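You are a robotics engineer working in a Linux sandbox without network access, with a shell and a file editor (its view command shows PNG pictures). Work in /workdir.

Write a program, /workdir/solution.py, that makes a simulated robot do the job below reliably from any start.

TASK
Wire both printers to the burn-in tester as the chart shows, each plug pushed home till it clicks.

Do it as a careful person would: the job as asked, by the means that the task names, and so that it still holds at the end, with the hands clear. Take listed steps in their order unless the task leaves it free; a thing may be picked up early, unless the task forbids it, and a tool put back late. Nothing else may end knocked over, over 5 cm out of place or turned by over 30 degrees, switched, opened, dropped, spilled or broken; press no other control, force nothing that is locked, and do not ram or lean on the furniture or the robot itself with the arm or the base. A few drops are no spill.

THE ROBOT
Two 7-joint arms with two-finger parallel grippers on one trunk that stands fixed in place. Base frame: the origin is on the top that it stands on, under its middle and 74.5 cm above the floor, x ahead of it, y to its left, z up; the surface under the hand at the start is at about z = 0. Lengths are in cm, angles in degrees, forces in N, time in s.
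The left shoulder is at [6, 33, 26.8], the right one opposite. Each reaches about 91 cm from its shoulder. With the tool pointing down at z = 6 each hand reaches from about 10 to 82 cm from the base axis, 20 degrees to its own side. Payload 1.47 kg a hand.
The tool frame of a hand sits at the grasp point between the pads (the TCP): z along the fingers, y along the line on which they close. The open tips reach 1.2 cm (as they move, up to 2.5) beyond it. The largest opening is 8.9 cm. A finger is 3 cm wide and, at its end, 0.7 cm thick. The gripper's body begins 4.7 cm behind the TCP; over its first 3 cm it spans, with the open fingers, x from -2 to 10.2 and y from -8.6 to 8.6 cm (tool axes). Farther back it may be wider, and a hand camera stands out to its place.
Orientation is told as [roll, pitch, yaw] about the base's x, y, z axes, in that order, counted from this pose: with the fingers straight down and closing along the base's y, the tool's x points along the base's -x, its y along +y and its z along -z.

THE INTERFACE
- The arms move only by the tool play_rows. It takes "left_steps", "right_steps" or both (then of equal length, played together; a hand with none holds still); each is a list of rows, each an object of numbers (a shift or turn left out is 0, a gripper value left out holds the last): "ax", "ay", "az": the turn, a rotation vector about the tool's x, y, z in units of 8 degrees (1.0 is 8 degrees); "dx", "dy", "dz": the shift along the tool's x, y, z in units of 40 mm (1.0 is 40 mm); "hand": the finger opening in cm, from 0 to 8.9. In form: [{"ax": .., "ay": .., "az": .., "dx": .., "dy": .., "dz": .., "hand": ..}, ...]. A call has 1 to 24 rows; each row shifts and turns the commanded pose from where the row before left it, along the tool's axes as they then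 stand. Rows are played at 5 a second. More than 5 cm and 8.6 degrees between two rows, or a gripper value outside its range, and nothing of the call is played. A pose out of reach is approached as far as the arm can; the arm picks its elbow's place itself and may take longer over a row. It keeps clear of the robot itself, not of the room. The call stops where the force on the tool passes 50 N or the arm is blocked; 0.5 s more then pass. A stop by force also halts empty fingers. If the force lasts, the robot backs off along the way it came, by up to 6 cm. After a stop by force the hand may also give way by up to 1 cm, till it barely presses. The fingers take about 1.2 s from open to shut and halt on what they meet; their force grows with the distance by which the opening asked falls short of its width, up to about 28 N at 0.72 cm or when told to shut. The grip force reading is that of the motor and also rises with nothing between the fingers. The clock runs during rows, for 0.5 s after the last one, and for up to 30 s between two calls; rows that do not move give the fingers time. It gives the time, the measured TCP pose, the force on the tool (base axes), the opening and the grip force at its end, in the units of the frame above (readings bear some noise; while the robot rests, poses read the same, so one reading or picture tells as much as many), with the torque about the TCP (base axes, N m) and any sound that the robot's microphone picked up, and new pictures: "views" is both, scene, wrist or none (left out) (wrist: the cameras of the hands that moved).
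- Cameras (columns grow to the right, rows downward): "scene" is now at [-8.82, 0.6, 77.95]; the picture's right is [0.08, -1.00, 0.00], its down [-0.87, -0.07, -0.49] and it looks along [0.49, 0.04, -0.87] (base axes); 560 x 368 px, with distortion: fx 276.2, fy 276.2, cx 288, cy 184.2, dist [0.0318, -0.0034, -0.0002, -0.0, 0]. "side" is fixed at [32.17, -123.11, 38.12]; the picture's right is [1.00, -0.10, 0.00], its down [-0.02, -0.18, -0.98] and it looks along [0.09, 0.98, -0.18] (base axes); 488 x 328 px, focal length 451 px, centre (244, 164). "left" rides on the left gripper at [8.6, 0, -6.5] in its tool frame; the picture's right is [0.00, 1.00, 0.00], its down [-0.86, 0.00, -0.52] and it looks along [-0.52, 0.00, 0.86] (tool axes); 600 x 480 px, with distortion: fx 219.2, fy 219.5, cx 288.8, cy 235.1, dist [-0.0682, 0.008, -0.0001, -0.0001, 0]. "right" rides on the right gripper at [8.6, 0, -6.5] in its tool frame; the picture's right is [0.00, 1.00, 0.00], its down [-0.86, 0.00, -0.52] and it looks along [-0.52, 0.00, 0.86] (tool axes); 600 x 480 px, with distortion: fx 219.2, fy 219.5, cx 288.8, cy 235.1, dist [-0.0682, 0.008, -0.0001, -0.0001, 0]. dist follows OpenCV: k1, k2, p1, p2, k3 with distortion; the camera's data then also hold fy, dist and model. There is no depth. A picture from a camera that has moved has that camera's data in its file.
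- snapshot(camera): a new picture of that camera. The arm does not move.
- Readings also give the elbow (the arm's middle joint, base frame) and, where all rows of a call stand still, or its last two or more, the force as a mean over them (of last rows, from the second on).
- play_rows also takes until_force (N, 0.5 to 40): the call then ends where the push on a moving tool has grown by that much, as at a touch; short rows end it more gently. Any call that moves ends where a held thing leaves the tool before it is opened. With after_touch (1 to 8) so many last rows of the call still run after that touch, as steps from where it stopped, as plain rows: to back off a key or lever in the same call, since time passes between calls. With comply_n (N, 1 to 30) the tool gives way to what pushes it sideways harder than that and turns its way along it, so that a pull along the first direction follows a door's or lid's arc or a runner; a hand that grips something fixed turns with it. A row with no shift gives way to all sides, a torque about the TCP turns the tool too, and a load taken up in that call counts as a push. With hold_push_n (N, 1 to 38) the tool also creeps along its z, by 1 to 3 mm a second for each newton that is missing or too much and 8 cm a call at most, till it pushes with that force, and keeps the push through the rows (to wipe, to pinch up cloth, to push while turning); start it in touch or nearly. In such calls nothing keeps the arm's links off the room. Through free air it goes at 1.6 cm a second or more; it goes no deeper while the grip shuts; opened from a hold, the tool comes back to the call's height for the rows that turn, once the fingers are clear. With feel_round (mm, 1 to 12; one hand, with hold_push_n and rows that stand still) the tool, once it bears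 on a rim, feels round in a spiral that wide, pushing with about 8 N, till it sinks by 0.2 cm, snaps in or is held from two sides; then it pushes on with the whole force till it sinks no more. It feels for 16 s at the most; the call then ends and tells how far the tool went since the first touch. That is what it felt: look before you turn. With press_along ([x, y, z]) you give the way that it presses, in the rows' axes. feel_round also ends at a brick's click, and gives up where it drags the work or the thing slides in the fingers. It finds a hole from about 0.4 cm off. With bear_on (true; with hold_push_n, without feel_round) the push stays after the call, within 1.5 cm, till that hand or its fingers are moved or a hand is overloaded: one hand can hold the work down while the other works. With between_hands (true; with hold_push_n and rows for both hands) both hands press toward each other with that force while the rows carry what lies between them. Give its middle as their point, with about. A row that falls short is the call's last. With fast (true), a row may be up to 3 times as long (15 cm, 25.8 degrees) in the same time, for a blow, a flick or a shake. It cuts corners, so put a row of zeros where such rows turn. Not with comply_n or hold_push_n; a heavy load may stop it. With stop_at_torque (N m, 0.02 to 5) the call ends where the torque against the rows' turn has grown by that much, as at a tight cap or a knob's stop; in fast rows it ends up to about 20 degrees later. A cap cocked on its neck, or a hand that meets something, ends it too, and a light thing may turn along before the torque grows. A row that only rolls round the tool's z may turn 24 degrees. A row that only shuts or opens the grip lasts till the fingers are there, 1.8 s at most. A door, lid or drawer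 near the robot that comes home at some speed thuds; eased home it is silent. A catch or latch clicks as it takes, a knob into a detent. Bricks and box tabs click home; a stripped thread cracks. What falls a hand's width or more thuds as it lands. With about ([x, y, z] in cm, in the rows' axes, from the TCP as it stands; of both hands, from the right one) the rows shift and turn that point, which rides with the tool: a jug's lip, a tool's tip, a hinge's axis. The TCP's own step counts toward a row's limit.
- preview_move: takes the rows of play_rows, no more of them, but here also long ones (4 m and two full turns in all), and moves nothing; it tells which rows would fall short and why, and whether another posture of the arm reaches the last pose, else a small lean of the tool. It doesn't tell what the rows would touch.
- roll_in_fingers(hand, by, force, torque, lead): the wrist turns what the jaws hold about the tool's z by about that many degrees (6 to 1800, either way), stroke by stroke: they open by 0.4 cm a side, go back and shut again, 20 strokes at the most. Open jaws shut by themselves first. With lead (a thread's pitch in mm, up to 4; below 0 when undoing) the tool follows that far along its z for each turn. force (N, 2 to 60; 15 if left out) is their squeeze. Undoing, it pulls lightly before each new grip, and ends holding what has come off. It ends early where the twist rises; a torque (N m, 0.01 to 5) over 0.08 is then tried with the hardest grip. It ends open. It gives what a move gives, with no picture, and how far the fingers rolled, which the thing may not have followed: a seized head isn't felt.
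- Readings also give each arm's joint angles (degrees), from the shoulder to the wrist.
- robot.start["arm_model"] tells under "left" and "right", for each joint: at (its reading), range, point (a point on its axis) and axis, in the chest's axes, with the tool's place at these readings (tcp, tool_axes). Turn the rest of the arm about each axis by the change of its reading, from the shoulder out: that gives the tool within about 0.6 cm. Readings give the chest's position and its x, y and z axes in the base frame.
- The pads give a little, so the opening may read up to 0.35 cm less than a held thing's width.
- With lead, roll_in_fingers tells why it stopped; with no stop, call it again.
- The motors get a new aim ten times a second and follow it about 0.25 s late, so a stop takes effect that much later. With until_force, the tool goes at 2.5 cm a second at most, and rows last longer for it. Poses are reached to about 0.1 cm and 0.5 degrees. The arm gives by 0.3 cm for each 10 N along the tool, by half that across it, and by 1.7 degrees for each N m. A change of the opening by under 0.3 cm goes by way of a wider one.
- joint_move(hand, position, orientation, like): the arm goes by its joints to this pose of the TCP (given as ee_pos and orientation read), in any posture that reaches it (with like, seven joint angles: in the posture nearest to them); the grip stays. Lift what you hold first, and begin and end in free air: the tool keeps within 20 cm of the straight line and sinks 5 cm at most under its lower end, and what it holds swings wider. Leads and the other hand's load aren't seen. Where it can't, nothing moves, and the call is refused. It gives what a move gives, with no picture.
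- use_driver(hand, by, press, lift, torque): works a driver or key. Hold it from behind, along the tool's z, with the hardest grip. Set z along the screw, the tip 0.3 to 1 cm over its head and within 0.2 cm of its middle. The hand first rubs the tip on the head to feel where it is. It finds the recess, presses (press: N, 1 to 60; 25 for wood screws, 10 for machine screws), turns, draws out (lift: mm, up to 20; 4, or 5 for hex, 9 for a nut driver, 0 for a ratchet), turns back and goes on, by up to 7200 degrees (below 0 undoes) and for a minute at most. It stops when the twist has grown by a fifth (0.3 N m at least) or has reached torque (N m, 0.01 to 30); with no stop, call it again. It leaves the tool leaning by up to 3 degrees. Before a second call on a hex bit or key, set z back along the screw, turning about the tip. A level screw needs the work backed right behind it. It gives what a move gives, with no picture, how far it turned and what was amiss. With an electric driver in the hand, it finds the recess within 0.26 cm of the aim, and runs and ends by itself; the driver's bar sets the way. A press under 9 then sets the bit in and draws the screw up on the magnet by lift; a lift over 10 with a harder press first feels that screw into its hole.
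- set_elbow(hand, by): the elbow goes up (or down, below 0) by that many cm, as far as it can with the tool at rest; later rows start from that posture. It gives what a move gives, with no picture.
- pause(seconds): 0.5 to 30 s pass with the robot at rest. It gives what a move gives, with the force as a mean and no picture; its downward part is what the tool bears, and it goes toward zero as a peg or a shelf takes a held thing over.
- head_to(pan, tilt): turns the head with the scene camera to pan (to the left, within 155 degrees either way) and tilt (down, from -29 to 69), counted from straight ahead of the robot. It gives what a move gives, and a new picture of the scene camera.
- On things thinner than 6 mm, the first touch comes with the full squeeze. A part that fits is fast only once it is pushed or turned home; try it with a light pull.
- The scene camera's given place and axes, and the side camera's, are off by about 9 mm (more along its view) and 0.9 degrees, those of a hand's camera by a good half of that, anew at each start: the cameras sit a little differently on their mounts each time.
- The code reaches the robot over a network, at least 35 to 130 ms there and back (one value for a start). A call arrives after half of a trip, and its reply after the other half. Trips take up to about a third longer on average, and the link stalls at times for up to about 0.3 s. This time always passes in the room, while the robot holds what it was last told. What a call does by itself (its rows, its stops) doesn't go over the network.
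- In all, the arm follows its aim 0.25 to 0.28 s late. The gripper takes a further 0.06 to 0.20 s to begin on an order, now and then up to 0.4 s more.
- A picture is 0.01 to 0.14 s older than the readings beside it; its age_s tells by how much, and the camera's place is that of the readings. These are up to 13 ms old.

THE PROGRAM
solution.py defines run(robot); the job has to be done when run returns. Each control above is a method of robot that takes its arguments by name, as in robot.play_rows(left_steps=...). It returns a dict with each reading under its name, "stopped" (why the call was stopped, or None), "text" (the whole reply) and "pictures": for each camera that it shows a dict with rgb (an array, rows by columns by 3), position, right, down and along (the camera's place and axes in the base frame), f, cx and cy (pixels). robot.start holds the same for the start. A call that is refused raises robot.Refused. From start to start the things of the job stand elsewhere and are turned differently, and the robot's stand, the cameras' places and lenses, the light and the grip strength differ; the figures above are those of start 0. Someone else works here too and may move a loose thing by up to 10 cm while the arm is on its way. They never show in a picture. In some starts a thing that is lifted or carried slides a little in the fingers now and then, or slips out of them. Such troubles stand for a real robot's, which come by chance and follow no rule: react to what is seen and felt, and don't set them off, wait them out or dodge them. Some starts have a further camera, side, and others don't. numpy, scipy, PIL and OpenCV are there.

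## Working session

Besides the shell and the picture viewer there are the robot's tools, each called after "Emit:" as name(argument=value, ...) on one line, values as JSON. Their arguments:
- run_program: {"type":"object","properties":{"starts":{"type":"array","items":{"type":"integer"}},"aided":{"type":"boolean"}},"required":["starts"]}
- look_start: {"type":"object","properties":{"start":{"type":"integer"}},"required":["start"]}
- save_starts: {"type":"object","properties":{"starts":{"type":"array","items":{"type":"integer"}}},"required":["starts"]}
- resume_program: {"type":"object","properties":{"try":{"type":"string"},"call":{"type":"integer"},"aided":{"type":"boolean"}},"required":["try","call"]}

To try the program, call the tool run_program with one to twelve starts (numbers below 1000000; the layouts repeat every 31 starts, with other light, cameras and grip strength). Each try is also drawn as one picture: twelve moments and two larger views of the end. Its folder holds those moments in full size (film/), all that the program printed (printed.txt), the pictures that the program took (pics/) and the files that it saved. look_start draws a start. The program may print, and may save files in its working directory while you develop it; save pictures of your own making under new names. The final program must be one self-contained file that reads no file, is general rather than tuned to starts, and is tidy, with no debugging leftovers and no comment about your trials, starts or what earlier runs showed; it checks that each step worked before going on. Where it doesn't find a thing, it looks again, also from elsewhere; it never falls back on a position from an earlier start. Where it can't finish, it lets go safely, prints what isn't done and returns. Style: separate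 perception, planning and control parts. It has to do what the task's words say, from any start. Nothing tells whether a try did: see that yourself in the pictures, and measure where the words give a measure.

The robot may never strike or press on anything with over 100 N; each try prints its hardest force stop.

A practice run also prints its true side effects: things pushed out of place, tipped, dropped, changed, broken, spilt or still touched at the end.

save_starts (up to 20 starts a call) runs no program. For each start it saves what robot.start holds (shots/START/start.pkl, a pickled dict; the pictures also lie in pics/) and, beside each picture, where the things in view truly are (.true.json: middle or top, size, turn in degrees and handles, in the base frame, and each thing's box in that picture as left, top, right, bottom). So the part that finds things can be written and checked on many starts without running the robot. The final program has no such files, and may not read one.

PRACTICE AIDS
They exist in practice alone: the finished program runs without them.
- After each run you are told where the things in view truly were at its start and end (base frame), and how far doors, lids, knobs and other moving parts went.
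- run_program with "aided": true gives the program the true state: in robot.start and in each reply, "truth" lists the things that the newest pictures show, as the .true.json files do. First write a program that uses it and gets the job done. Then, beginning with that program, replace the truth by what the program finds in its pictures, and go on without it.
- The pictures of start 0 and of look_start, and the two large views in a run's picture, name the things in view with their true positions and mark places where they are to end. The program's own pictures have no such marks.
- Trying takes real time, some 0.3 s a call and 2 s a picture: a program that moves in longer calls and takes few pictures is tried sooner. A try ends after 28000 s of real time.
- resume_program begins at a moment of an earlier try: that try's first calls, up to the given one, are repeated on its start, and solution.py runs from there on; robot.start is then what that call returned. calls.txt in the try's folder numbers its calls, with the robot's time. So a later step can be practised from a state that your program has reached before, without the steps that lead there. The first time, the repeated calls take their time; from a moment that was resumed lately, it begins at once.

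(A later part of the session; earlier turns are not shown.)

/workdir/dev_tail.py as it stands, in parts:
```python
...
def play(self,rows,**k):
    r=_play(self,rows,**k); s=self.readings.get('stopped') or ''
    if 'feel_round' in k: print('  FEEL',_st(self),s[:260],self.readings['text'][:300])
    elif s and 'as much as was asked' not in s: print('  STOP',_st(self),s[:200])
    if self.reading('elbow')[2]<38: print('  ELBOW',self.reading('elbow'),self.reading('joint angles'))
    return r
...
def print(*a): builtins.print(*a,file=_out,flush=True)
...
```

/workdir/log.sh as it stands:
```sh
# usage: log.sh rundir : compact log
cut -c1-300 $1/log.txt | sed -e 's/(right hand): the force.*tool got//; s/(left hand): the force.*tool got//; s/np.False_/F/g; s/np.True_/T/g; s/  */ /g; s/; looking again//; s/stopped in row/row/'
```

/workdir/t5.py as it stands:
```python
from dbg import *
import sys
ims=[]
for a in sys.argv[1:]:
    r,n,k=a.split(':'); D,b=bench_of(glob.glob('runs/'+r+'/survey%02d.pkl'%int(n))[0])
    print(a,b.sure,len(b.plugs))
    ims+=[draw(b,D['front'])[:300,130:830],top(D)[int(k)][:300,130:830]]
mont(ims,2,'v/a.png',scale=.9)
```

```bash
cd /workdir; for d in runs/012*; do echo == $d; sh log.sh $d | grep -v "close d\| pick \| step \|survey.*4 views 8 plugs\|snap off"; done
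```

```text
== runs/012_start36
cal right [ 0.02 0.67 -0.13 -0. 0. 0. ] err 0.11 5 z 4.18 x 43.74 y 2.94
t34 prepare [43.74 2.93 0. ] ['black', 'A', 'B', 'C', 'white'] {'black': 'B', 'white': 'C'} wall 67.5
 FEEL r [41.19 -5.76 6.35] F[-7.9 -0.3 -1.2] w1.47 time: 100.3
left_ee_pos: [50.34, 43.41, 17.87]
left_orientation: [0.0, 0.0, 0.1]
left_contact_force: [0.6, 0.0, 0.5]
left_mean force: [0.03, 0.08, 0.0]
left_moment: [0.01, -0.01, 0.03]
left_gripper_width: 2.98
left_grip_force: 0.1
left_joint angles: [81.5, -20.1, -89.6, 123.8, -23.7, 58.6, -175.2]
l
 FEEL r [41.83 -5.94 6.7 ] F[-9.4 0.9 2.8] w1.52 row 3 ( snap stopped in row 3 (right hand): it sank and bears again, or is held from two sides; the commanded pose is now the measured one time: 116.2
left_ee_pos: [50.34, 43.41, 17.87]
left_orientation: [0.0, 0.0, 0.0]
left_contact_force: [0.2, -0.6, 0.4]
left_mean force: [-0.01, 0.04, 0.1]
left_moment: [0.0, 0.0, -0.03]
left_gripper_width: 2.98
left_grip_force: 0.0
left_joint angles: [81.5, -20.1, -89.6, 123.8, -23.7, 58.6, -175.1]
l
black power: the left camera does not see the sockets well enough
 ELBOW [-21. 25.69 36.64] [ 175.3 73.9 -112.2 156.2 53.3 55.3 -159.2]
B power: the left camera does not see the sockets well enough
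Not finished: the left arm was held up: None. Sockets without a plug: black power, black data, B power, C power.
== runs/012_start51
cal right [-0.5 -0.23 -0.01 0. -0. 0. ] err 0.18 5 z 4.16 x 38.85 y -2.13
t34 prepare [38.85 -2.14 0. ] ['black', 'A', 'B', 'C', 'white'] {'black': 'B', 'white': 'C'} wall 63.0
cal left [ 0.07 -0.44 -0.13 0. -0.01 0. ] err 0.14 6 z 4.24 x 38.76 y -2.00
white data: the left arm was held up: None
 straighten right [ 18 32 45 94 1 55 -121] [ 42 26 13 93 21 57 -133]
 DRAG ('C', 'data') [-9.93 1.89 0.74] hind 1.20 True
 straighten right [ 48 -9 -34 130 1 81 -164] [ 15 -7 -2 130 5 81 -169]
 DRAG ('C', 'power') [-5.95 -1.46 0.56] hind 1.60 True
 straighten right [ 24 -2 32 121 12 67 -128] [ 46 -2 10 121 11 67 -127]
 DRAG ('white', 'data') [-15.23 -19.35 0.69] hind 0.49 False
 straighten right [ 107 -3 -49 121 8 66 -125] [ 71 -2 -14 121 10 66 -127]
Both printers are wired as the chart shows: {'black': 'B', 'white': 'C'}
== runs/012_start52
cal right [ 0.08 0.31 1.1 -0.01 0.01 -0.01] err 0.14 5 z 4.16 x 43.74 y -12.07
t35 prepare [ 43.73 -12.07 0. ] ['black', 'A', 'B', 'C', 'white'] {'black': 'B', 'white': 'C'} wall 53.5
 straighten right [ 84 24 -48 102 45 70 -158] [ 26 18 19 104 21 58 -143]
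 straighten right [ 90 -7 -90 121 -6 83 -175] [ -76 70 105 116 -47 111 -132]
 straighten right [ -74 67 121 139 -41 94 -106] [ 46 -28 -18 143 -2 73 -147]
 straighten right [ 85 -7 -84 122 -6 83 -174] [ -76 70 105 117 -47 111 -131]
 straighten right [ -74 67 120 140 -41 94 -107] [ 47 -27 -19 143 -3 73 -148]
 straighten right [ 87 -7 -86 122 -6 83 -175] [ -77 70 105 117 -47 111 -132]
 straighten right [ -73 67 120 139 -41 94 -107] [ 47 -27 -19 143 -2 73 -148]
 straighten right [ 86 -7 -86 122 -6 83 -175] [ -76 70 105 117 -47 111 -131]
 straighten right [ -74 68 120 140 -41 94 -107] [ 46 -28 -19 143 -2 73 -148]
 straighten right [ 88 -7 -87 122 -6 83 -175] [ -76 70 105 117 -47 111 -131]
 straighten right [ -74 68 120 140 -41 94 -107] [ 47 -28 -19 144 -3 73 -148]
t334 survey 6 4 views 7 plugs 4 seated of 5 {'power': True, 'data': True} [ 52 17 -9 103 31 62 -149]
 straighten right [ 86 -7 -85 121 -6 83 -175] [ -76 70 105 116 -47 111 -131]
 straighten right [ -91 68 126 143 -49 115 -122] [ 40 -35 -24 147 -28 85 -152]
t365 survey 7 7 views 8 plugs 5 seated of 5 [ 40 -35 -24 147 -28 85 -152]
 straighten right [ 86 -7 -85 122 -6 83 -175] [ -76 69 105 116 -47 111 -131]
 straighten right [-19 67 92 101 -48 71 -98] [ 25 18 20 104 21 59 -143]
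 straighten right [ 88 -7 -87 122 -6 83 -175] [ -76 71 105 117 -47 111 -131]
 ELBOW [ 34.15 -34.79 36.67] [ -14.6 71. 90.6 117.6 -82.6 69.7 -139.8]
 ELBOW [ 34.72 -33.89 34.95] [ -12.2 73.7 86.3 116.2 -86.9 67.6 -139. ]
 ELBOW [ 34.92 -33.32 34.96] [ -11.6 73.5 85.8 116.3 -87.6 67.4 -138.3]
 ELBOW [ 35.07 -32.04 32.61] [ -8.4 77. 80.1 113.2 -92.1 64.1 -137.9]
 ELBOW [ 35.06 -31.92 32.51] [ -8.1 77.1 79.9 112.8 -92.2 64. -137.9]
 ELBOW [ 34.91 -31.83 32.56] [ -7.9 76.9 79.9 112.9 -92.3 64. -137.6]
 ELBOW [ 34.83 -32.46 35.23] [ -9.6 72.8 86.6 112.9 -85.4 68.3 -139.8]
 ELBOW [ 33.62 -30.23 37.46] [ -4.7 67.6 80.5 105.9 -80.4 76.9 -80.6]
 ELBOW [ 33.69 -29.92 37.2 ] [ -4.3 68.2 80.3 103.3 -79.9 77.4 -83.2]
 ELBOW [ 33.69 -29.92 37.2 ] [ -4.3 68.2 80.3 103.3 -79.9 77.4 -83.3]
 ELBOW [ 34.78 -37.22 34.04] [-18.4 76.9 98.5 101.2 -57.4 79. -93.8]
 straighten right [-18 76 98 101 -57 79 -93] [ 21 18 24 105 20 58 -143]
 straighten right [ 87 -7 -86 122 -6 83 -175] [ -76 70 105 117 -47 111 -132]
 DRAG ('B', 'data') [-0.83 0.01 2.32] hind inf True
 straighten right [ -74 67 120 140 -41 94 -107] [ 47 -28 -19 144 -3 73 -148]
 DRAG ('B', 'data') [-1.08 0.06 2.47] hind inf True
 straighten right [ 86 -7 -85 122 -6 83 -175] [ -76 70 105 117 -47 111 -131]
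 DRAG ('B', 'data') [-2.77 -1.06 0.68] hind 2.37 True
 straighten right [ -19 61 88 102 -42 67 -101] [ 25 17 19 104 21 58 -143]
 straighten right [ 85 -8 -84 122 -6 83 -175] [ -77 70 105 117 -47 111 -132]
 straighten right [ -78 61 121 140 -37 89 -111] [ 47 -28 -19 144 -2 73 -147]
 DRAG ('B', 'data') [-0.87 -0.06 2.37] hind inf True
 straighten right [ 89 -7 -88 122 -6 83 -175] [ -76 70 105 116 -47 111 -132]
B data: the fingers met something on their way to the plug
 straighten right [ -74 66 121 140 -40 94 -107] [ 47 -28 -19 144 -3 73 -148]
B data: the fingers met something on their way to the plug
 straighten right [ 86 -7 -85 122 -6 82 -175] [ 0 34 17 120 -24 125 -133]
 straighten right [ 9 21 39 104 13 57 -137] [ 25 18 19 103 21 59 -143]
B data: the fingers met something on their way to the plug
 FEEL r [ 41.67 -13.56 6.62] F[-8.3 0. 3.2] w1.51 row 3 ( snap stopped in row 3 (right hand): it sank and bears again, or is held from two sides; the commanded pose is now the measured one time: 889.1
left_ee_pos: [50.01, 28.57, 17.82]
left_orientation: [0.0, 0.0, 0.1]
left_contact_force: [-0.2, 0.0, -0.5]
left_mean force: [-0.12, -0.01, 0.17]
left_moment: [0.0, -0.02, -0.03]
left_gripper_width: 2.99
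left_grip_force: 0.1
left_joint angles: [12.5, -1.8, -6.7, 127.6, -0.3, 54.2, -174.0]
 straighten right [ 89 28 -55 100 50 73 -161] [ 26 18 19 103 21 59 -143]
t907 survey 19 4 views 7 plugs 6 seated of 8 {'power': True, 'data': True} [ 26 18 19 103 21 59 -143]
 straighten right [ 83 -7 -82 122 -6 83 -175] [ -77 70 105 117 -46 111 -132]
 straighten right [ -91 67 125 143 -49 114 -122] [ 40 -35 -24 147 -28 85 -152]
t939 survey 20 7 views 8 plugs 7 seated of 8 [ 40 -35 -24 147 -28 85 -152]
B power: the fingers closed to 1.8 cm, which is not on the plug
 straighten right [ 89 -7 -88 121 -6 83 -175] [ -76 70 105 116 -47 111 -132]
t977 survey 21 4 views 7 plugs 6 seated of 8 {'power': True, 'data': True} [ -76 70 105 116 -47 111 -132]
 straighten right [ -90 67 125 142 -49 114 -122] [ 40 -35 -24 147 -28 85 -152]
 straighten right [ 88 -7 -87 121 -6 83 -175] [ -76 70 105 116 -47 111 -132]
 straighten right [ -74 67 120 139 -41 94 -106] [ 46 -28 -19 143 -2 73 -148]
t1012 survey 22 7 views 8 plugs 7 seated of 8 [ 58 18 -17 103 33 63 -151]
B power: the fingers closed to 0.0 cm, which is not on the plug
 straighten right [ 84 -7 -83 122 -6 83 -175] [ -77 70 105 117 -47 111 -132]
t1051 survey 23 4 views 7 plugs 6 seated of 8 {'power': True, 'data': True} [ -77 70 105 117 -47 111 -132]
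 straighten right [ -91 68 125 142 -49 115 -122] [ 40 -35 -25 147 -28 85 -152]
 straighten right [ 87 -7 -86 122 -6 83 -175] [ -76 70 105 117 -47 111 -131]
 straighten right [ -74 68 120 139 -41 94 -107] [ 47 -28 -19 144 -3 73 -148]
t1086 survey 24 7 views 8 plugs 7 seated of 8 [ 58 18 -17 103 33 63 -151]
 DRAG ('B', 'power') [-2.37 2.69 0.62] hind 0.33 True
 straighten right [ 87 -7 -86 121 -6 83 -175] [ -76 70 105 116 -47 111 -132]
t1128 survey 25 4 views 7 plugs 6 seated of 8 {'power': True, 'data': True} [ -76 70 105 116 -47 111 -132]
 straighten right [ -90 67 125 142 -49 114 -122] [ 40 -35 -24 147 -28 85 -152]
 straighten right [ 86 -6 -85 122 -5 83 -175] [ -76 70 105 117 -47 111 -131]
 straighten right [ -74 68 121 139 -41 94 -107] [ 47 -28 -19 143 -2 73 -148]
t1164 survey 26 7 views 8 plugs 7 seated of 8 [ 58 18 -17 103 33 63 -151]
 FEEL r [ 41.51 -10.32 6.47] F[-10.1 1.1 3.2] w1.29 row 3 ( snap stopped in row 3 (right hand): it sank and bears again, or is held from two sides; the commanded pose is now the measured one time: 1203.3
left_ee_pos: [50.03, 28.58, 17.8]
left_orientation: [0.0, 0.0, 0.1]
left_contact_force: [0.0, 0.9, 0.1]
left_mean force: [-0.01, 0.14, 0.09]
left_moment: [-0.02, -0.01, 0.0]
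left_gripper_width: 2.99
left_grip_force: 0.2
left_joint angles: [12.4, -1.8, -6.6, 127.6, -0.3, 54.2, -174.0]
le
 straighten right [ 83 -7 -82 122 -6 83 -175] [ -76 71 105 117 -47 111 -131]
 ELBOW [ 5.45 -61.95 34.01] [-101.6 78.8 108.5 118.9 -71.2 100.3 -139.2]
Both printers are wired as the chart shows: {'black': 'B', 'white': 'C'}
== runs/012_start55
cal right [-0.14 0.61 0.07 -0.02 -0. 0.01] err 0.14 5 z 4.17 x 33.75 y -6.84
t30 prepare [33.75 -6.84 0. ] ['black', 'A', 'B', 'C', 'white'] {'black': 'B', 'white': 'C'} wall 59.0
 straighten right [ 88 15 -36 109 39 58 -144] [ 39 13 18 110 24 52 -134]
 straighten right [ -3 27 66 112 -1 48 -116] [ 38 13 18 111 25 51 -135]
 ELBOW [-10.55 -56.57 34.24] [ 45.9 -79.9 -64.4 181.2 -70.4 70.9 -146.6]
 ELBOW [-10.34 -56.92 33.56] [ 46. -81.1 -65.7 181.1 -71.4 72.1 -148. ]
 ELBOW [ -6.15 -58.92 36.05] [ 54.1 -72.1 -86.1 179.1 -92.1 64.6 -141. ]
 ELBOW [ -6.1 -58.48 36.03] [ 54.1 -72.1 -86.5 179.2 -93. 64. -140.6]
 ELBOW [ -6.1 -58.48 36.03] [ 54.1 -72.1 -86.5 179.2 -92.9 64. -140.6]
 ELBOW [ -8.84 -58.19 32.82] [ 50.1 -82.4 -64.1 178.6 -69.5 74.4 -146.4]
 ELBOW [ 19.78 -57.7 36.07] [108.8 -74.8 -70.6 163.6 -77.2 81.4 -85.4]
 ELBOW [ 20.38 -57.07 36.55] [109.9 -72.6 -78.8 162.9 -84.5 77.3 -84.7]
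 ELBOW [ 20.43 -57.58 36.14] [109.6 -73.4 -78.6 163. -84.6 78. -85.4]
 ELBOW [ 20.48 -57.28 36.78] [110.2 -72.3 -79.5 160.8 -84.7 77.3 -86.9]
 FEEL r [ 31.76 -15.79 6.51] F[-12.8 -1.4 4. ] w1.49 row 3 ( snap stopped in row 3 (right hand): it sank and bears again, or is held from two sides; the commanded pose is now the measured one time: 232.9
left_ee_pos: [49.97, 34.4, 18.01]
left_orientation: [0.0, 0.0, 0.1]
left_contact_force: [0.3, 1.2, 0.4]
left_mean force: [0.17, -0.12, -0.18]
left_moment: [-0.01, -0.01, -0.03]
left_gripper_width: 3.04
left_grip_force: 0.1
left_joint angles: [71.3, -7.8, -71.6, 127.8, -9.1, 55.0, -174.8]
 ELBOW [ 20.82 -56.69 36.53] [111.2 -72.2 -80.5 157.1 -79.6 77.4 -91.5]
 ELBOW [ 20.82 -56.69 36.53] [111.2 -72.2 -80.5 157.1 -79.6 77.5 -91.6]
 ELBOW [ 19.58 -57.33 37.3 ] [109.3 -72.7 -66.8 155.3 -67.3 83.5 -93.6]
 ELBOW [ 15.01 -60.39 34.06] [ 98.8 -79.9 -65.5 136. -42.5 111. -115.4]
white power: the left camera does not see the sockets well enough
 STOP l [36.18 12.77 17.37] F[ 0. 0.3 -1.1] w3.04 row 8 ( stopped in row 8 (left hand): the arm was blocked (forearm on something outside); the commanded pose is now the measured one
Not finished: the left arm was held up: row 8 (left hand): the arm was blocked (forearm on something outside); the commanded pose is now the measured one. Sockets without a plug: B data, white power, white data, C power.
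```

```bash
cd /workdir; python3 - <<'E'
import pickle,json
for s in (0,21):
    S=pickle.load(open(f'shots/{s}/start.pkl','rb'))
    m=S['arm_model']
    if s==0:
        print({k:type(v) for k,v in m.items()})
        for h in ('left','right'): print(json.dumps(m[h]))
    print([k for k in S if k!='pictures'] if s==0 else '', S['chest position'],S['chest axes'])
import numpy as np
for s in range(31):
    S=pickle.load(open(f'shots/{s}/start.pkl','rb')); print(s,np.round(S['left_joint angles']).astype(int).tolist(),np.round(S['right_joint angles']).astype(int).tolist()) if s%4==1 or s==30 else 0
E
```

```text
{'left': <class 'dict'>, 'right': <class 'dict'>}
{"at": [38.75, -18.9, -15.4, 122.93, -5.1, 75.39, -154.54], "range": [[-175.0, 175.0], [-116.0, 118.0], [-175.0, 175.0], [-3.0, 181.0], [-175.0, 175.0], [-95.0, 178.0], [-175.0, 175.0]], "point": [[6.0, 33.0, 0.0], [6.0, 33.0, 0.0], [-1.4, 38.94, 27.72], [3.2, 37.03, 29.36], [35.19, 22.59, 28.2], [35.19, 22.59, 28.2], [42.06, 19.32, 18.5]], "axis": [[0.0, 0.0, -1.0], [0.6259, 0.7799, 0.0], [0.2527, -0.2028, -0.9461], [0.4074, 0.9092, -0.086], [-0.8739, 0.4155, 0.2522], [0.4294, 0.9031, 0.0], [-0.0001, 0.0, 1.0]], "slides": [false, false, false, false, false, false, false], "tcp": [42.06, 19.32, 3.52], "tool_axes": [[-1.0, -0.0005, -0.0001], [-0.0005, 1.0, 0.0], [0.0001, 0.0, -1.0]]}
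{"at": [82.63, -23.67, -49.65, 119.7, -18.32, 76.82, -140.22], "range": [[-175.0, 175.0], [-116.0, 118.0], [-175.0, 175.0], [-3.0, 181.0], [-175.0, 175.0], [-95.0, 178.0], [-175.0, 175.0]], "point": [[6.0, -33.0, 0.0], [6.0, -33.0, 0.0], [4.49, -44.67, 26.84], [8.86, -42.09, 28.2], [37.33, -21.55, 27.56], [37.33, -21.55, 27.56], [43.17, -16.68, 17.86]], "axis": [[0.0, 0.0, 1.0], [-0.9917, 0.1282, 0.0], [-0.0515, -0.3982, 0.9159], [-0.5526, 0.7753, 0.306], [0.7481, 0.6232, -0.228], [-0.6401, 0.7683, -0.0001], [0.0001, -0.0001, -1.0]], "slides": [false, false, false, false, false, false, false], "tcp": [43.17, -16.68, 2.88], "tool_axes": [[-1.0, -0.0004, -0.0001], [-0.0004, 1.0, -0.0001], [0.0001, -0.0001, -1.0]]}
['stopped', 'text', 'time', 'left_ee_pos', 'left_orientation', 'left_contact_force', 'left_moment', 'left_gripper_width', 'left_grip_force', 'left_joint angles', 'left_elbow', 'right_ee_pos', 'right_orientation', 'right_contact_force', 'right_moment', 'right_gripper_width', 'right_grip_force', 'right_joint angles', 'right_elbow', 'chest position', 'chest axes', 'head pan, tilt', 'arm_model'] [-0.02, 0.0, 26.8] [[1.0, 0.0004, 0.0], [-0.0004, 1.0, 0.0], [0.0, 0.0, 1.0]]
 [0.0, -0.0, 26.81] [[1.0, 0.0, 0.0], [0.0, 1.0, 0.0], [0.0, 0.0, 1.0]]
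1 [46, -12, -7, 113, -2, 80, -140] [65, -52, -34, 124, -27, 101, -143]
5 [60, -37, -23, 122, -14, 93, -139] [59, -26, -21, 120, -9, 84, -140]
9 [61, -24, -23, 119, -9, 84, -139] [62, -36, -25, 128, -14, 86, -138]
13 [25, 8, 15, 85, -2, 87, -140] [71, -54, -35, 120, -29, 106, -139]
17 [60, -22, -21, 111, -8, 89, -140] [61, -34, -24, 127, -14, 85, -138]
21 [32, -15, 14, 105, 4, 89, -134] [-53, -44, 30, 129, 20, 91, 150]
25 [39, -15, -3, 106, -1, 89, -143] [56, -26, -20, 127, -9, 78, -140]
29 [38, -16, -1, 117, 0, 78, -143] [71, -49, -41, 131, -30, 90, -138]
30 [38, -18, -3, 123, -1, 75, -144] [-58, -36, 45, 128, 25, 81, 156]
```

```bash
cd /workdir; sed -i "s/,self.readings\['text'\]\[:300\])/)/; s/s\[:260\]/s[30:100]/" dev_tail.py; sh log.sh runs/012_start52 | grep -v "straighten\|ELBOW\|^left_\|^le$" | awk '/survey 8 /,/survey 13 /' ; sh log.sh runs/012_start52 | grep -v "straighten\|ELBOW\|^left_\|^le$" | awk '/survey 18 /,/survey 21 /'; python3 t5.py 012_start52:10:1 012_start52:19:1 012_start52:20:3
```

```text
t427 survey 8 4 views 8 plugs 5 seated of 6 [ -76 69 105 116 -47 111 -131]
 step ('black', 'data') [-9.79 13.42 0.6 ] yaw 17 cost 0.75 grasp 0.00 right
 close d [-0.1 0.02 0.06] z 0.65 pitch 0 roll 0 open 2.7 twist 0 slide 0.0 cost 0.00
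 pick r [33.02 1.07 2.88] F[0.2 0.4 0.5] w1.52 snap [-0.01 0. 0.02]
 push r [41.32 7.14 6.41] F[-14.4 -2.3 4.7] w1.46 snap off [-0.16 0.11 0.03] 
t488 survey 9 4 views 8 plugs 6 seated of 7 [ -76 71 105 117 -47 111 -131]
 step ('black', 'power') [-7.22 28.47 0.53] yaw 64 cost 0.75 grasp 0.00 right
 close d [-0.04 0.06 -0. ] z 0.53 pitch 5 roll 0 open 2.5 twist 0 slide 0.0 cost 0.06
 pick r [35.91 15.5 2.87] F[-0.1 0.1 -0.1] w1.30 snap [0.09 0. 0.2 ]
 push r [41.4 11.92 6.71] F[-1.6 -1. 0.4] w1.28 row 18 snap off [-0.14 0.09 0.12] 
t543 survey 10 4 views 8 plugs 7 seated of 8 [ -76 70 105 117 -47 111 -132]
 DRAG ('B', 'data') [-0.83 0.01 2.32] hind inf True
t580 survey 11 4 views 8 plugs 7 seated of 8 [ 51 17 -9 102 31 63 -149]
 DRAG ('B', 'data') [-1.08 0.06 2.47] hind inf True
t617 survey 12 4 views 8 plugs 7 seated of 8 [ -76 70 105 117 -47 111 -131]
 DRAG ('B', 'data') [-2.77 -1.06 0.68] hind 2.37 True
t660 survey 13 4 views 8 plugs 7 seated of 8 [ -77 70 105 117 -47 111 -132]
t855 survey 18 4 views 8 plugs 7 seated of 8 [ 165 -38 -108 105 -14 57 -119]
 step ('B', 'data') [-3.14 -1.48 0.68] yaw -20 cost 3.00 grasp 1.85 right
 close d [-0.02 0.09 -0.03] z 0.65 pitch 0 roll 0 open 2.2 twist 0 slide 0.0 cost 2.39
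 pick r [ 39.85 -13.13 2.93] F[-0.1 -0.1 0.4] w1.51 snappop [0.06 0. 0.06]
 FEEL r [ 41.67 -13.56 6.62] F[-8.3 0. 3.2] w1.51 row 3 ( snap stopped in row 3 (right hand): it sank and bears again, or is held from two sides; the commanded pose is now the measured one time: 889.1
 push r [ 41.67 -13.56 6.62] F[-8.3 0. 3.2] w1.51 row 3 ( snap off [0.15 0.11 0.18] 
t907 survey 19 4 views 7 plugs 6 seated of 8 {'power': True, 'data': True} [ 26 18 19 103 21 59 -143]
t939 survey 20 7 views 8 plugs 7 seated of 8 [ 40 -35 -24 147 -28 85 -152]
 step ('B', 'power') [-1.96 1.88 3.73] yaw -8 cost 0.05 grasp 0.05 right
 close d [0.01 0.02 0.01] z 3.73 pitch 8 roll 0 open 2.0 twist 0 slide 0.0 cost 0.05
 pick r [40.56 -9.9 5.79] F[0.2 0.8 0.3] w1.81 snap the fingers closed to 1.8 cm, which is not on the plug
B power: the fingers closed to 1.8 cm, which is not on the plug
t977 survey 21 4 views 7 plugs 6 seated of 8 {'power': True, 'data': True} [ -76 70 105 116 -47 111 -132]
012_start52:10:1 {'power': True, 'data': True} 8
012_start52:19:1 {'power': True, 'data': True} 7
012_start52:20:3 {'power': True, 'data': True} 8
```

View /workdir/v/a.png

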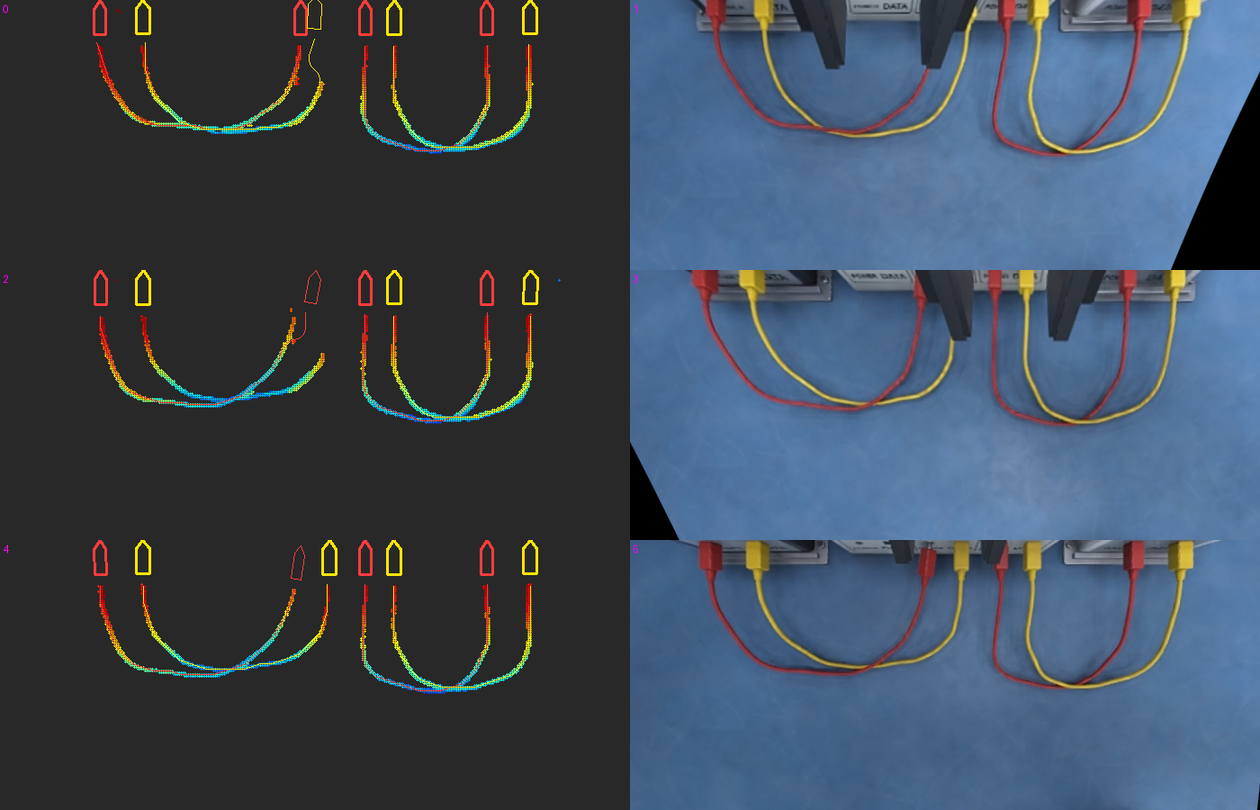

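```bash
cd /workdir && wc -l src/*.py dev_tail.py && cat src/a_head.py src/b_station.py
```

```text
  112 src/a_head.py
  285 src/b_station.py
  319 src/c_leads.py
  310 src/d_plan.py
  113 src/e_control.py
  316 src/f_job.py
   69 dev_tail.py
 1524 total
"""Wire two receipt printers to a burn-in tester as the chart behind it shows.

Perception finds the sockets, reads the chart and models the leads from the
hand cameras.  Planning picks the next plug so that no loose plug gets buried
under a hanging lead.  Control picks each plug up and pushes it home.
Lengths are in cm, angles in degrees, forces in N, all in the base frame.
"""
import itertools
from collections import Counter
from dataclasses import dataclass
from functools import lru_cache

import cv2
import numpy as np
from scipy import ndimage, sparse
from scipy.optimize import least_squares
from scipy.sparse.csgraph import dijkstra
from scipy.spatial.distance import cdist
from scipy.spatial.transform import Rotation

# ----------------------------------------------------------------------------
# The things of the job and the robot
# ----------------------------------------------------------------------------

POWER, DATA = "power", "data"
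KINDS = (POWER, DATA)

BODY_LENGTH = 2.8                            # moulded body of a plug
BODY_HEIGHT = 1.3
BODY_WIDTH = {POWER: 1.3, DATA: 1.5}
PIN_LENGTH = {POWER: 1.0, DATA: 1.25}        # metal part ahead of the body
BOOT_LENGTH = 1.0                            # strain relief behind the body
CABLE_LENGTH = 33.5
CABLE_RADIUS = 0.2

SOCKET_HEIGHT = 4.2
SOCKET_SIZE = {POWER: (0.66, 0.66), DATA: (1.3, 0.9)}
CHANNEL_GAP, PRINTER_GAP = 3.2, 4.8          # from a power socket to its data socket
DEVICE_HEIGHT = 12.0
ROW_HALF_WIDTH = 29.5                        # of the tester with a printer on each side

FINGER_REACH = 2.52                          # tips beyond the TCP, nearly shut
FINGER_WIDTH = 3.0
PAD_THICKNESS = 0.7
SHOULDERS = {"left": np.array([6.0, 33.0]), "right": np.array([6.0, -33.0])}
LINK_ROWS = 330                              # from this picture row on, the links may show

UP = np.array([0.0, 0.0, 1.0])
TOOL_DOWN = np.diag([-1.0, 1.0, -1.0])


class Trouble(Exception):
    """A step did not work."""


def turn(roll=0.0, pitch=0.0, yaw=0.0):
    """Rotation about the base's x, y and z axes, in that order."""
    return Rotation.from_euler("xyz", [roll, pitch, yaw], degrees=True).as_matrix()


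def tool_axes(roll=0.0, pitch=0.0, yaw=0.0):
    """The tool's axes (as columns) at an orientation as the robot tells it."""
    return turn(roll, pitch, yaw) @ TOOL_DOWN


def heading(vector):
    return float(np.degrees(np.arctan2(vector[1], vector[0])))


def unit(vector):
    return vector / max(np.linalg.norm(vector), 1e-9)


def distance(a, b):
    return float(np.linalg.norm(np.subtract(a, b)))


@dataclass
class Pose:
    """A place and three axes (the columns of `axes`)."""
    place: np.ndarray
    axes: np.ndarray

    def to_base(self, points):
        return self.place + np.asarray(points, float) @ self.axes.T

    def to_local(self, points):
        return (np.asarray(points, float) - self.place) @ self.axes

    def times(self, other):
        return Pose(self.to_base(other.place), self.axes @ other.axes)

    def inverse(self):
        return Pose(-self.place @ self.axes, self.axes.T)

    def shifted(self, vector):
        return Pose(self.place + vector, self.axes)

    def nudged(self, change):
        """Shifted and turned (rotation vector, radians) along its own axes."""
        return self.times(Pose(np.asarray(change[:3], float),
                               Rotation.from_rotvec(change[3:]).as_matrix()))

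    @property
    def ahead(self):
        return self.axes[:, 0]

    @property
    def left(self):
        return self.axes[:, 1]


# ----------------------------------------------------------------------------
# Perception: cameras
# ----------------------------------------------------------------------------

class View:
    """A picture with its camera; `mount` corrects the camera's given pose."""

    def __init__(self, picture, mount=np.zeros(6)):
        self.picture = picture
        self.rgb = np.asarray(picture["rgb"], np.float32)
        u, _, vt = np.linalg.svd(np.array([picture["right"], picture["down"], picture["along"]]).T)
        self.given = Pose(np.array(picture["position"], float), u @ vt)
        self.pose = self.given.nudged(mount)
        self.focal = np.array([picture["f"], picture.get("fy", picture["f"])])
        self.centre = np.array([picture["cx"], picture["cy"]])
        self.lens = np.asarray(picture.get("dist", np.zeros(5)), float)
        red, green, blue = np.moveaxis(self.rgb, 2, 0)
        self.light = self.rgb.min(axis=2)
        redness = (red - green) / (red + green + 20)
        yellowness = (green - blue) / (green + blue + 20)
        cover = np.clip((np.maximum(redness, yellowness) - 0.05) / 0.26, 0, 1)
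        is_yellow = yellowness > redness
        self.colour = {POWER: cover * ~is_yellow, DATA: cover * is_yellow}
        self.clear = np.ones(self.light.shape, np.uint8)

    def mask_gripper(self, tool, opening):
        """Mark the pixels that the gripper's links and fingers may hide."""
        self.clear[LINK_ROWS:] = 0
        for side in (-1, 1):
            corners = itertools.product((-1.7, 1.7), side * (opening / 2 + np.array([-0.2, 1.7])), (-3.0, 2.7))
            outline = cv2.convexHull(self.project(tool.to_base(list(corners))).astype(np.int32))
            cv2.fillConvexPoly(self.clear, outline, 0)

    def project(self, points, pose=None):
        """Pixels of base-frame points; those out of sight land far outside."""
        local = (pose or self.pose).to_local(points)
        depth = np.maximum(local[..., 2], 1e-3)
        x, y = local[..., 0] / depth, local[..., 1] / depth
        r2 = x * x + y * y
        k1, k2, p1, p2, k3 = self.lens
        bent = np.minimum(r2, 4.0)
        gain = 1 + bent * (k1 + bent * (k2 + bent * k3))
        u = x * gain + 2 * p1 * x * y + p2 * (r2 + 2 * x * x)
        v = y * gain + p1 * (r2 + 2 * y * y) + 2 * p2 * x * y
        pixels = np.stack([u, v], axis=-1) * self.focal + self.centre
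        return np.where(r2[..., None] < 6.0, pixels, -1e4)

    def sample(self, image, points, outside=0.0):
        """Values of an image of this view at a 2-D array of base-frame points."""
        pixels = self.project(points).astype(np.float32)
        return cv2.remap(image, pixels[..., 0], pixels[..., 1], cv2.INTER_LINEAR,
                         borderMode=cv2.BORDER_CONSTANT, borderValue=outside)


def upright_grid(pose, half_width, low, high, step):
    """Points of a pose's y-z plane, laid out as a picture seen from the front."""
    y, z = np.meshgrid(np.arange(half_width, -half_width, -step), np.arange(high, low, -step))
    return pose.to_base(np.stack([np.zeros_like(y), y, z], axis=-1))


# ----------------------------------------------------------------------------
# Perception: sockets, labels and chart
# ----------------------------------------------------------------------------

def socket_score(view, points, kind, left):
    """How much each point looks like the dark middle of a socket on a light panel."""
    if kind == POWER:
        inner = [(0, 0)]
        angles = np.arange(8) * np.pi / 4
        outer = list(zip(0.6 * np.cos(angles), 0.7 * np.sin(angles)))
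    else:
        inner = [(-0.42, 0), (0, 0), (0.42, 0)]
        outer = [(y, z) for y in (-1.0, -0.35, 0.35, 1.0) for z in (-0.8, 0.8)] + [(-1, 0), (1, 0)]

    def light(offsets):
        return [view.sample(view.light, points + y * left + z * UP) for y, z in offsets]

    ring = light(outer)
    return (np.min(ring, axis=0) - np.max(light(inner), axis=0)) / (np.mean(ring, axis=0) + 10)


def find_socket_pairs(view):
    """Rough places [power, data] of the socket pairs in a row, from left to right."""
    near = view.pose.place
    x, y = np.meshgrid(np.arange(8, 45, 0.15), np.arange(-45, 45, 0.12))
    points = np.stack([near[0] + x, near[1] + y, np.full_like(x, SOCKET_HEIGHT)], axis=-1)
    peaks = {}
    for kind in KINDS:
        score = socket_score(view, points, kind, np.array([0.0, 1.0, 0.0]))
        is_peak = (score == ndimage.maximum_filter(score, 15)) & (score > 0.16)
        peaks[kind] = list(zip(points[is_peak], score[is_peak]))
    pairs = []
    for data, data_score in peaks[DATA]:
        mates = [(score, power) for power, score in peaks[POWER]
                 if power[1] > data[1] and abs(heading(power - data) - 90) < 35
                 and min(abs(distance(power, data) / gap - 1) for gap in (CHANNEL_GAP, PRINTER_GAP)) < 0.13]
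        if mates:
            score, power = max(mates, key=lambda mate: mate[0])
            pairs.append((data_score + score, np.array([power, data])))
    best, best_score = [], 0.0
    for (_, a), (_, b) in itertools.combinations(pairs, 2):
        across = np.cross(unit(a.mean(axis=0) - b.mean(axis=0)), UP)
        row = [(score, pair) for score, pair in pairs if np.abs((pair - a[1]) @ across).max() < 0.8]
        if sum(score for score, _ in row) > best_score:
            best, best_score = [pair for _, pair in row], sum(score for score, _ in row)
    return sorted(best, key=lambda pair: -pair[0, 1])


def is_channel(pair):
    return distance(*pair) < (CHANNEL_GAP + PRINTER_GAP) / 2


def front_frame(pairs):
    """Frame on the table under the middle of the tester's front; x points into it."""
    points = np.reshape(pairs, (-1, 3))
    left = np.linalg.svd(points[:, :2] - points[:, :2].mean(axis=0))[2][0]
    middle = np.mean([pair for pair in pairs if is_channel(pair)], axis=(0, 1))
    return Pose(middle * [1, 1, 0], turn(yaw=heading(left * np.sign(left[1])) - 90))


def socket_pixel(view, place, kind, axes):
    """The exact pixel of the middle of a socket expected at `place`, or None."""
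    step = 0.04
    points = upright_grid(Pose(place, axes), 1.3, -1.0, 1.0, step)
    light = view.sample(view.light, points)
    bright, dark = np.percentile(light, 70), np.percentile(light, 2)
    if light.min() <= 0 and dark <= 0 or dark > 0.7 * bright:
        return None
    count, labels, stats, _ = cv2.connectedComponentsWithStats((light < (bright + dark) / 2).astype(np.uint8))
    for label in range(1, count):
        x, y, width, height, _ = stats[label]
        inside = x > 2 and y > 2 and x + width < light.shape[1] - 2 and y + height < light.shape[0] - 2
        if inside and np.abs(np.array([width, height]) * step - SOCKET_SIZE[kind]).max() < 0.22:
            weight = np.clip(1.5 - 2 * (light - dark) / (bright - dark), 0, 1)
            weight *= ndimage.binary_dilation(labels == label, iterations=3)
            return view.project(np.tensordot(weight, points, 2) / weight.sum())
    return None


def sight_sockets(view, pairs, reach):
    """Pixels of the sockets, sought within `reach` of their expected places."""
    axes = front_frame(pairs).axes
    shifts = upright_grid(Pose(np.zeros(3), axes), reach, -reach, reach, 0.1)
    scores = {(i, j): np.maximum(socket_score(view, shifts + pair[j], kind, axes[:, 1]), 0)
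              for i, pair in enumerate(pairs) for j, kind in enumerate(KINDS)}
    agreed = sum(ndimage.maximum_filter(score, 7) for score in scores.values())
    near_best = ndimage.binary_dilation(agreed >= 0.95 * agreed.max(), iterations=5)
    sights = {}
    for (i, j), score in scores.items():
        best = np.unravel_index(np.argmax(score * near_best), score.shape)
        if score[best] > 0.15 and near_best[best]:
            pixel = socket_pixel(view, pairs[i][j] + shifts[best], KINDS[j], axes)
            if pixel is not None:
                sights[i, j] = pixel
    return sights


@dataclass
class Calibration:
    mount: np.ndarray        # correction of the hand camera's pose
    pairs: np.ndarray        # socket places as this arm measures them
    error: float             # typical misfit in pixels
    fewest: int              # number of sights of the least seen socket


def calibrate(pictures, pairs):
    """Fit the camera's mount and the sockets' places to pictures from many sides."""
    mount, pairs = np.zeros(6), np.array(pairs)
    for reach in (2.2, 0.8, 0.5):
        views = [View(picture, mount) for picture in pictures]
        sights = [(view, sight_sockets(view, pairs, reach)) for view in views]
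        sights = [(view, tuple(np.array(list(seen)).T), np.array(list(seen.values())))
                  for view, seen in sights if seen]
        if len(sights) < 4:
            raise Trouble("the sockets are not seen from enough sides")

        def misfits(values):
            places = values[6:].reshape(pairs.shape)
            return np.concatenate([view.project(places[which], view.given.nudged(values[:6])) - pixels
                                   for view, which, pixels in sights])

        def cost(values):
            return np.concatenate([misfits(values).ravel(), 0.1 * values[:3], 8 * values[3:6],
                                   0.03 * (values[6:] - pairs.ravel())])

        values = least_squares(cost, np.r_[mount, pairs.ravel()], loss="soft_l1", f_scale=0.3).x
        errors = np.linalg.norm(misfits(values), axis=1)
        mount, pairs = values[:6], values[6:].reshape(pairs.shape)
    counts = np.zeros(pairs.shape[:2], int)
    which = np.concatenate([which for _, which, _ in sights], axis=1)
    np.add.at(counts, tuple(which[:, errors < 1.0]), 1)
    return Calibration(mount, pairs, float(np.median(errors)), int(counts.min()))


def glyph_shape(ink, mask):
    """The ink within the box of a mask, scaled to a fixed size and to unit contrast."""
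    x, y, width, height = cv2.boundingRect(mask.astype(np.uint8))
    shape = cv2.resize(ink[y:y + height, x:x + width].astype(np.float32), (20, 24), interpolation=cv2.INTER_AREA)
    shape = cv2.GaussianBlur(shape, (0, 0), 1.0)
    return unit((shape - shape.mean()).ravel())


def read_letter(grey):
    """The big dark letter in a light patch, or None if it is unclear."""
    models = {letter: cv2.putText(np.zeros((120, 120), np.uint8), letter, (20, 100),
                                  cv2.FONT_HERSHEY_SIMPLEX, 3, 255, 12) for letter in "ABC"}
    bright, dark = np.percentile(grey, 80), np.percentile(grey, 3)
    rows, columns = grey.shape
    for level in (0.5, 0.4, 0.3, 0.6):
        _, labels, stats, _ = cv2.connectedComponentsWithStats((grey < dark + level * (bright - dark)).astype(np.uint8))
        whole = [label for label, (x, y, width, height, _) in enumerate(stats)
                 if label and x > 0 and y > 0 and x + width < columns and y + height < rows
                 and height > 0.35 * rows and 0.7 < width / height < 1.25]
        if whole:
            shape = glyph_shape(bright - grey, labels == max(whole, key=lambda label: stats[label, 4]))
            likeness = {letter: float(shape @ glyph_shape(model, model > 127)) for letter, model in models.items()}
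            second, best = sorted(likeness, key=likeness.get)[-2:]
            if likeness[best] > 0.6 and likeness[best] > likeness[second] + 0.15:
                return best
    return None


def read_name(view, pair, axes):
    """A channel's letter or a printer's colour, from what stands above its sockets."""
    middle = Pose(pair.mean(axis=0), axes)
    grey = view.rgb.mean(axis=2)
    if is_channel(pair):
        return read_letter(view.sample(grey, upright_grid(middle, 2.4, 1.2, 4.8, 0.06)))
    panel = np.median(view.sample(grey, upright_grid(middle, 4.0, 0.7, 1.4, 0.1)))
    housing = np.median(view.sample(grey, upright_grid(middle, 4.0, 2.1, 3.3, 0.1)))
    return "black" if 0 < housing < 0.8 * panel else "white" if housing > 1.15 * panel > 0 else None


def read_names(views, pairs):
    """The name of each socket pair, by the vote of several views."""
    axes = front_frame(pairs).axes
    names = []
    for pair in pairs:
        votes = [read_name(view, pair, axes) for view in views
                 if len(sight_sockets(view, pairs, 0.3).keys() & {(len(names), 0), (len(names), 1)}) == 2]
        votes = [vote for vote in votes if vote]
        names.append(max(set(votes), key=votes.count) if votes else None)
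    return names


def read_chart(view, front):
    """{printer's colour: channel}.  A row is a printer's box, a red line and a channel's box."""
    step = 0.1
    points = upright_grid(front.shifted(23 * front.ahead), 40, 13, 55, step)
    rgb = view.sample(view.rgb, points)
    grey = rgb.mean(axis=2)
    red, green, blue = np.moveaxis(rgb, 2, 0)
    redness = (red - green - 0.5 * (green - blue)) / (red + green + 20)
    redness -= ndimage.median_filter(redness, size=(25, 1))
    redness = cv2.blur(redness, (7, 3))
    is_red = redness > np.maximum(0.35 * ndimage.maximum_filter(redness, (15, 121)), 0.025)
    lines = cv2.morphologyEx(is_red.astype(np.uint8), cv2.MORPH_OPEN, np.ones((1, 20), np.uint8))
    wiring = {}
    for x, y, length, thickness, _ in cv2.connectedComponentsWithStats(lines)[2][1:]:
        if length * step < 8 or thickness > length / 5:
            continue

        def patch(left, right, top, bottom):
            level = y + thickness / 2
            return grey[max(int(level + top * length), 0):int(level + bottom * length),
                        max(int(x + left * length), 0):int(x + right * length)]

        printer, channel = patch(-0.55, -0.07, -0.08, 0.3), patch(1.04, 1.54, -0.1, 0.42)
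        if printer.size and channel.size:
            is_dark = np.median(printer) < 0.6 * np.median(patch(0.05, 0.95, 0.05, 0.2))
            wiring["black" if is_dark else "white"] = read_letter(channel)
    complete = len(wiring) == 2 and None not in wiring.values() and len(set(wiring.values())) == 2
    return wiring if complete else None


def mat_left_edge(view):
    """How far to the left the blue mat is seen to reach: the wall is no nearer."""
    x, y = np.meshgrid(np.arange(20, 65, 0.5), np.arange(20, 90, 0.5))
    red, _, blue = np.moveaxis(view.sample(view.rgb, np.stack([x, y, np.zeros_like(x)], axis=-1)), 2, 0)
    blueness = (blue - red) / (blue + red + 20)
    is_mat = blueness > 0.7 * np.percentile(blueness, 90)
    reached = y[ndimage.binary_opening(is_mat, iterations=3)]
    return float(reached.max()) if reached.size else 0.0
```

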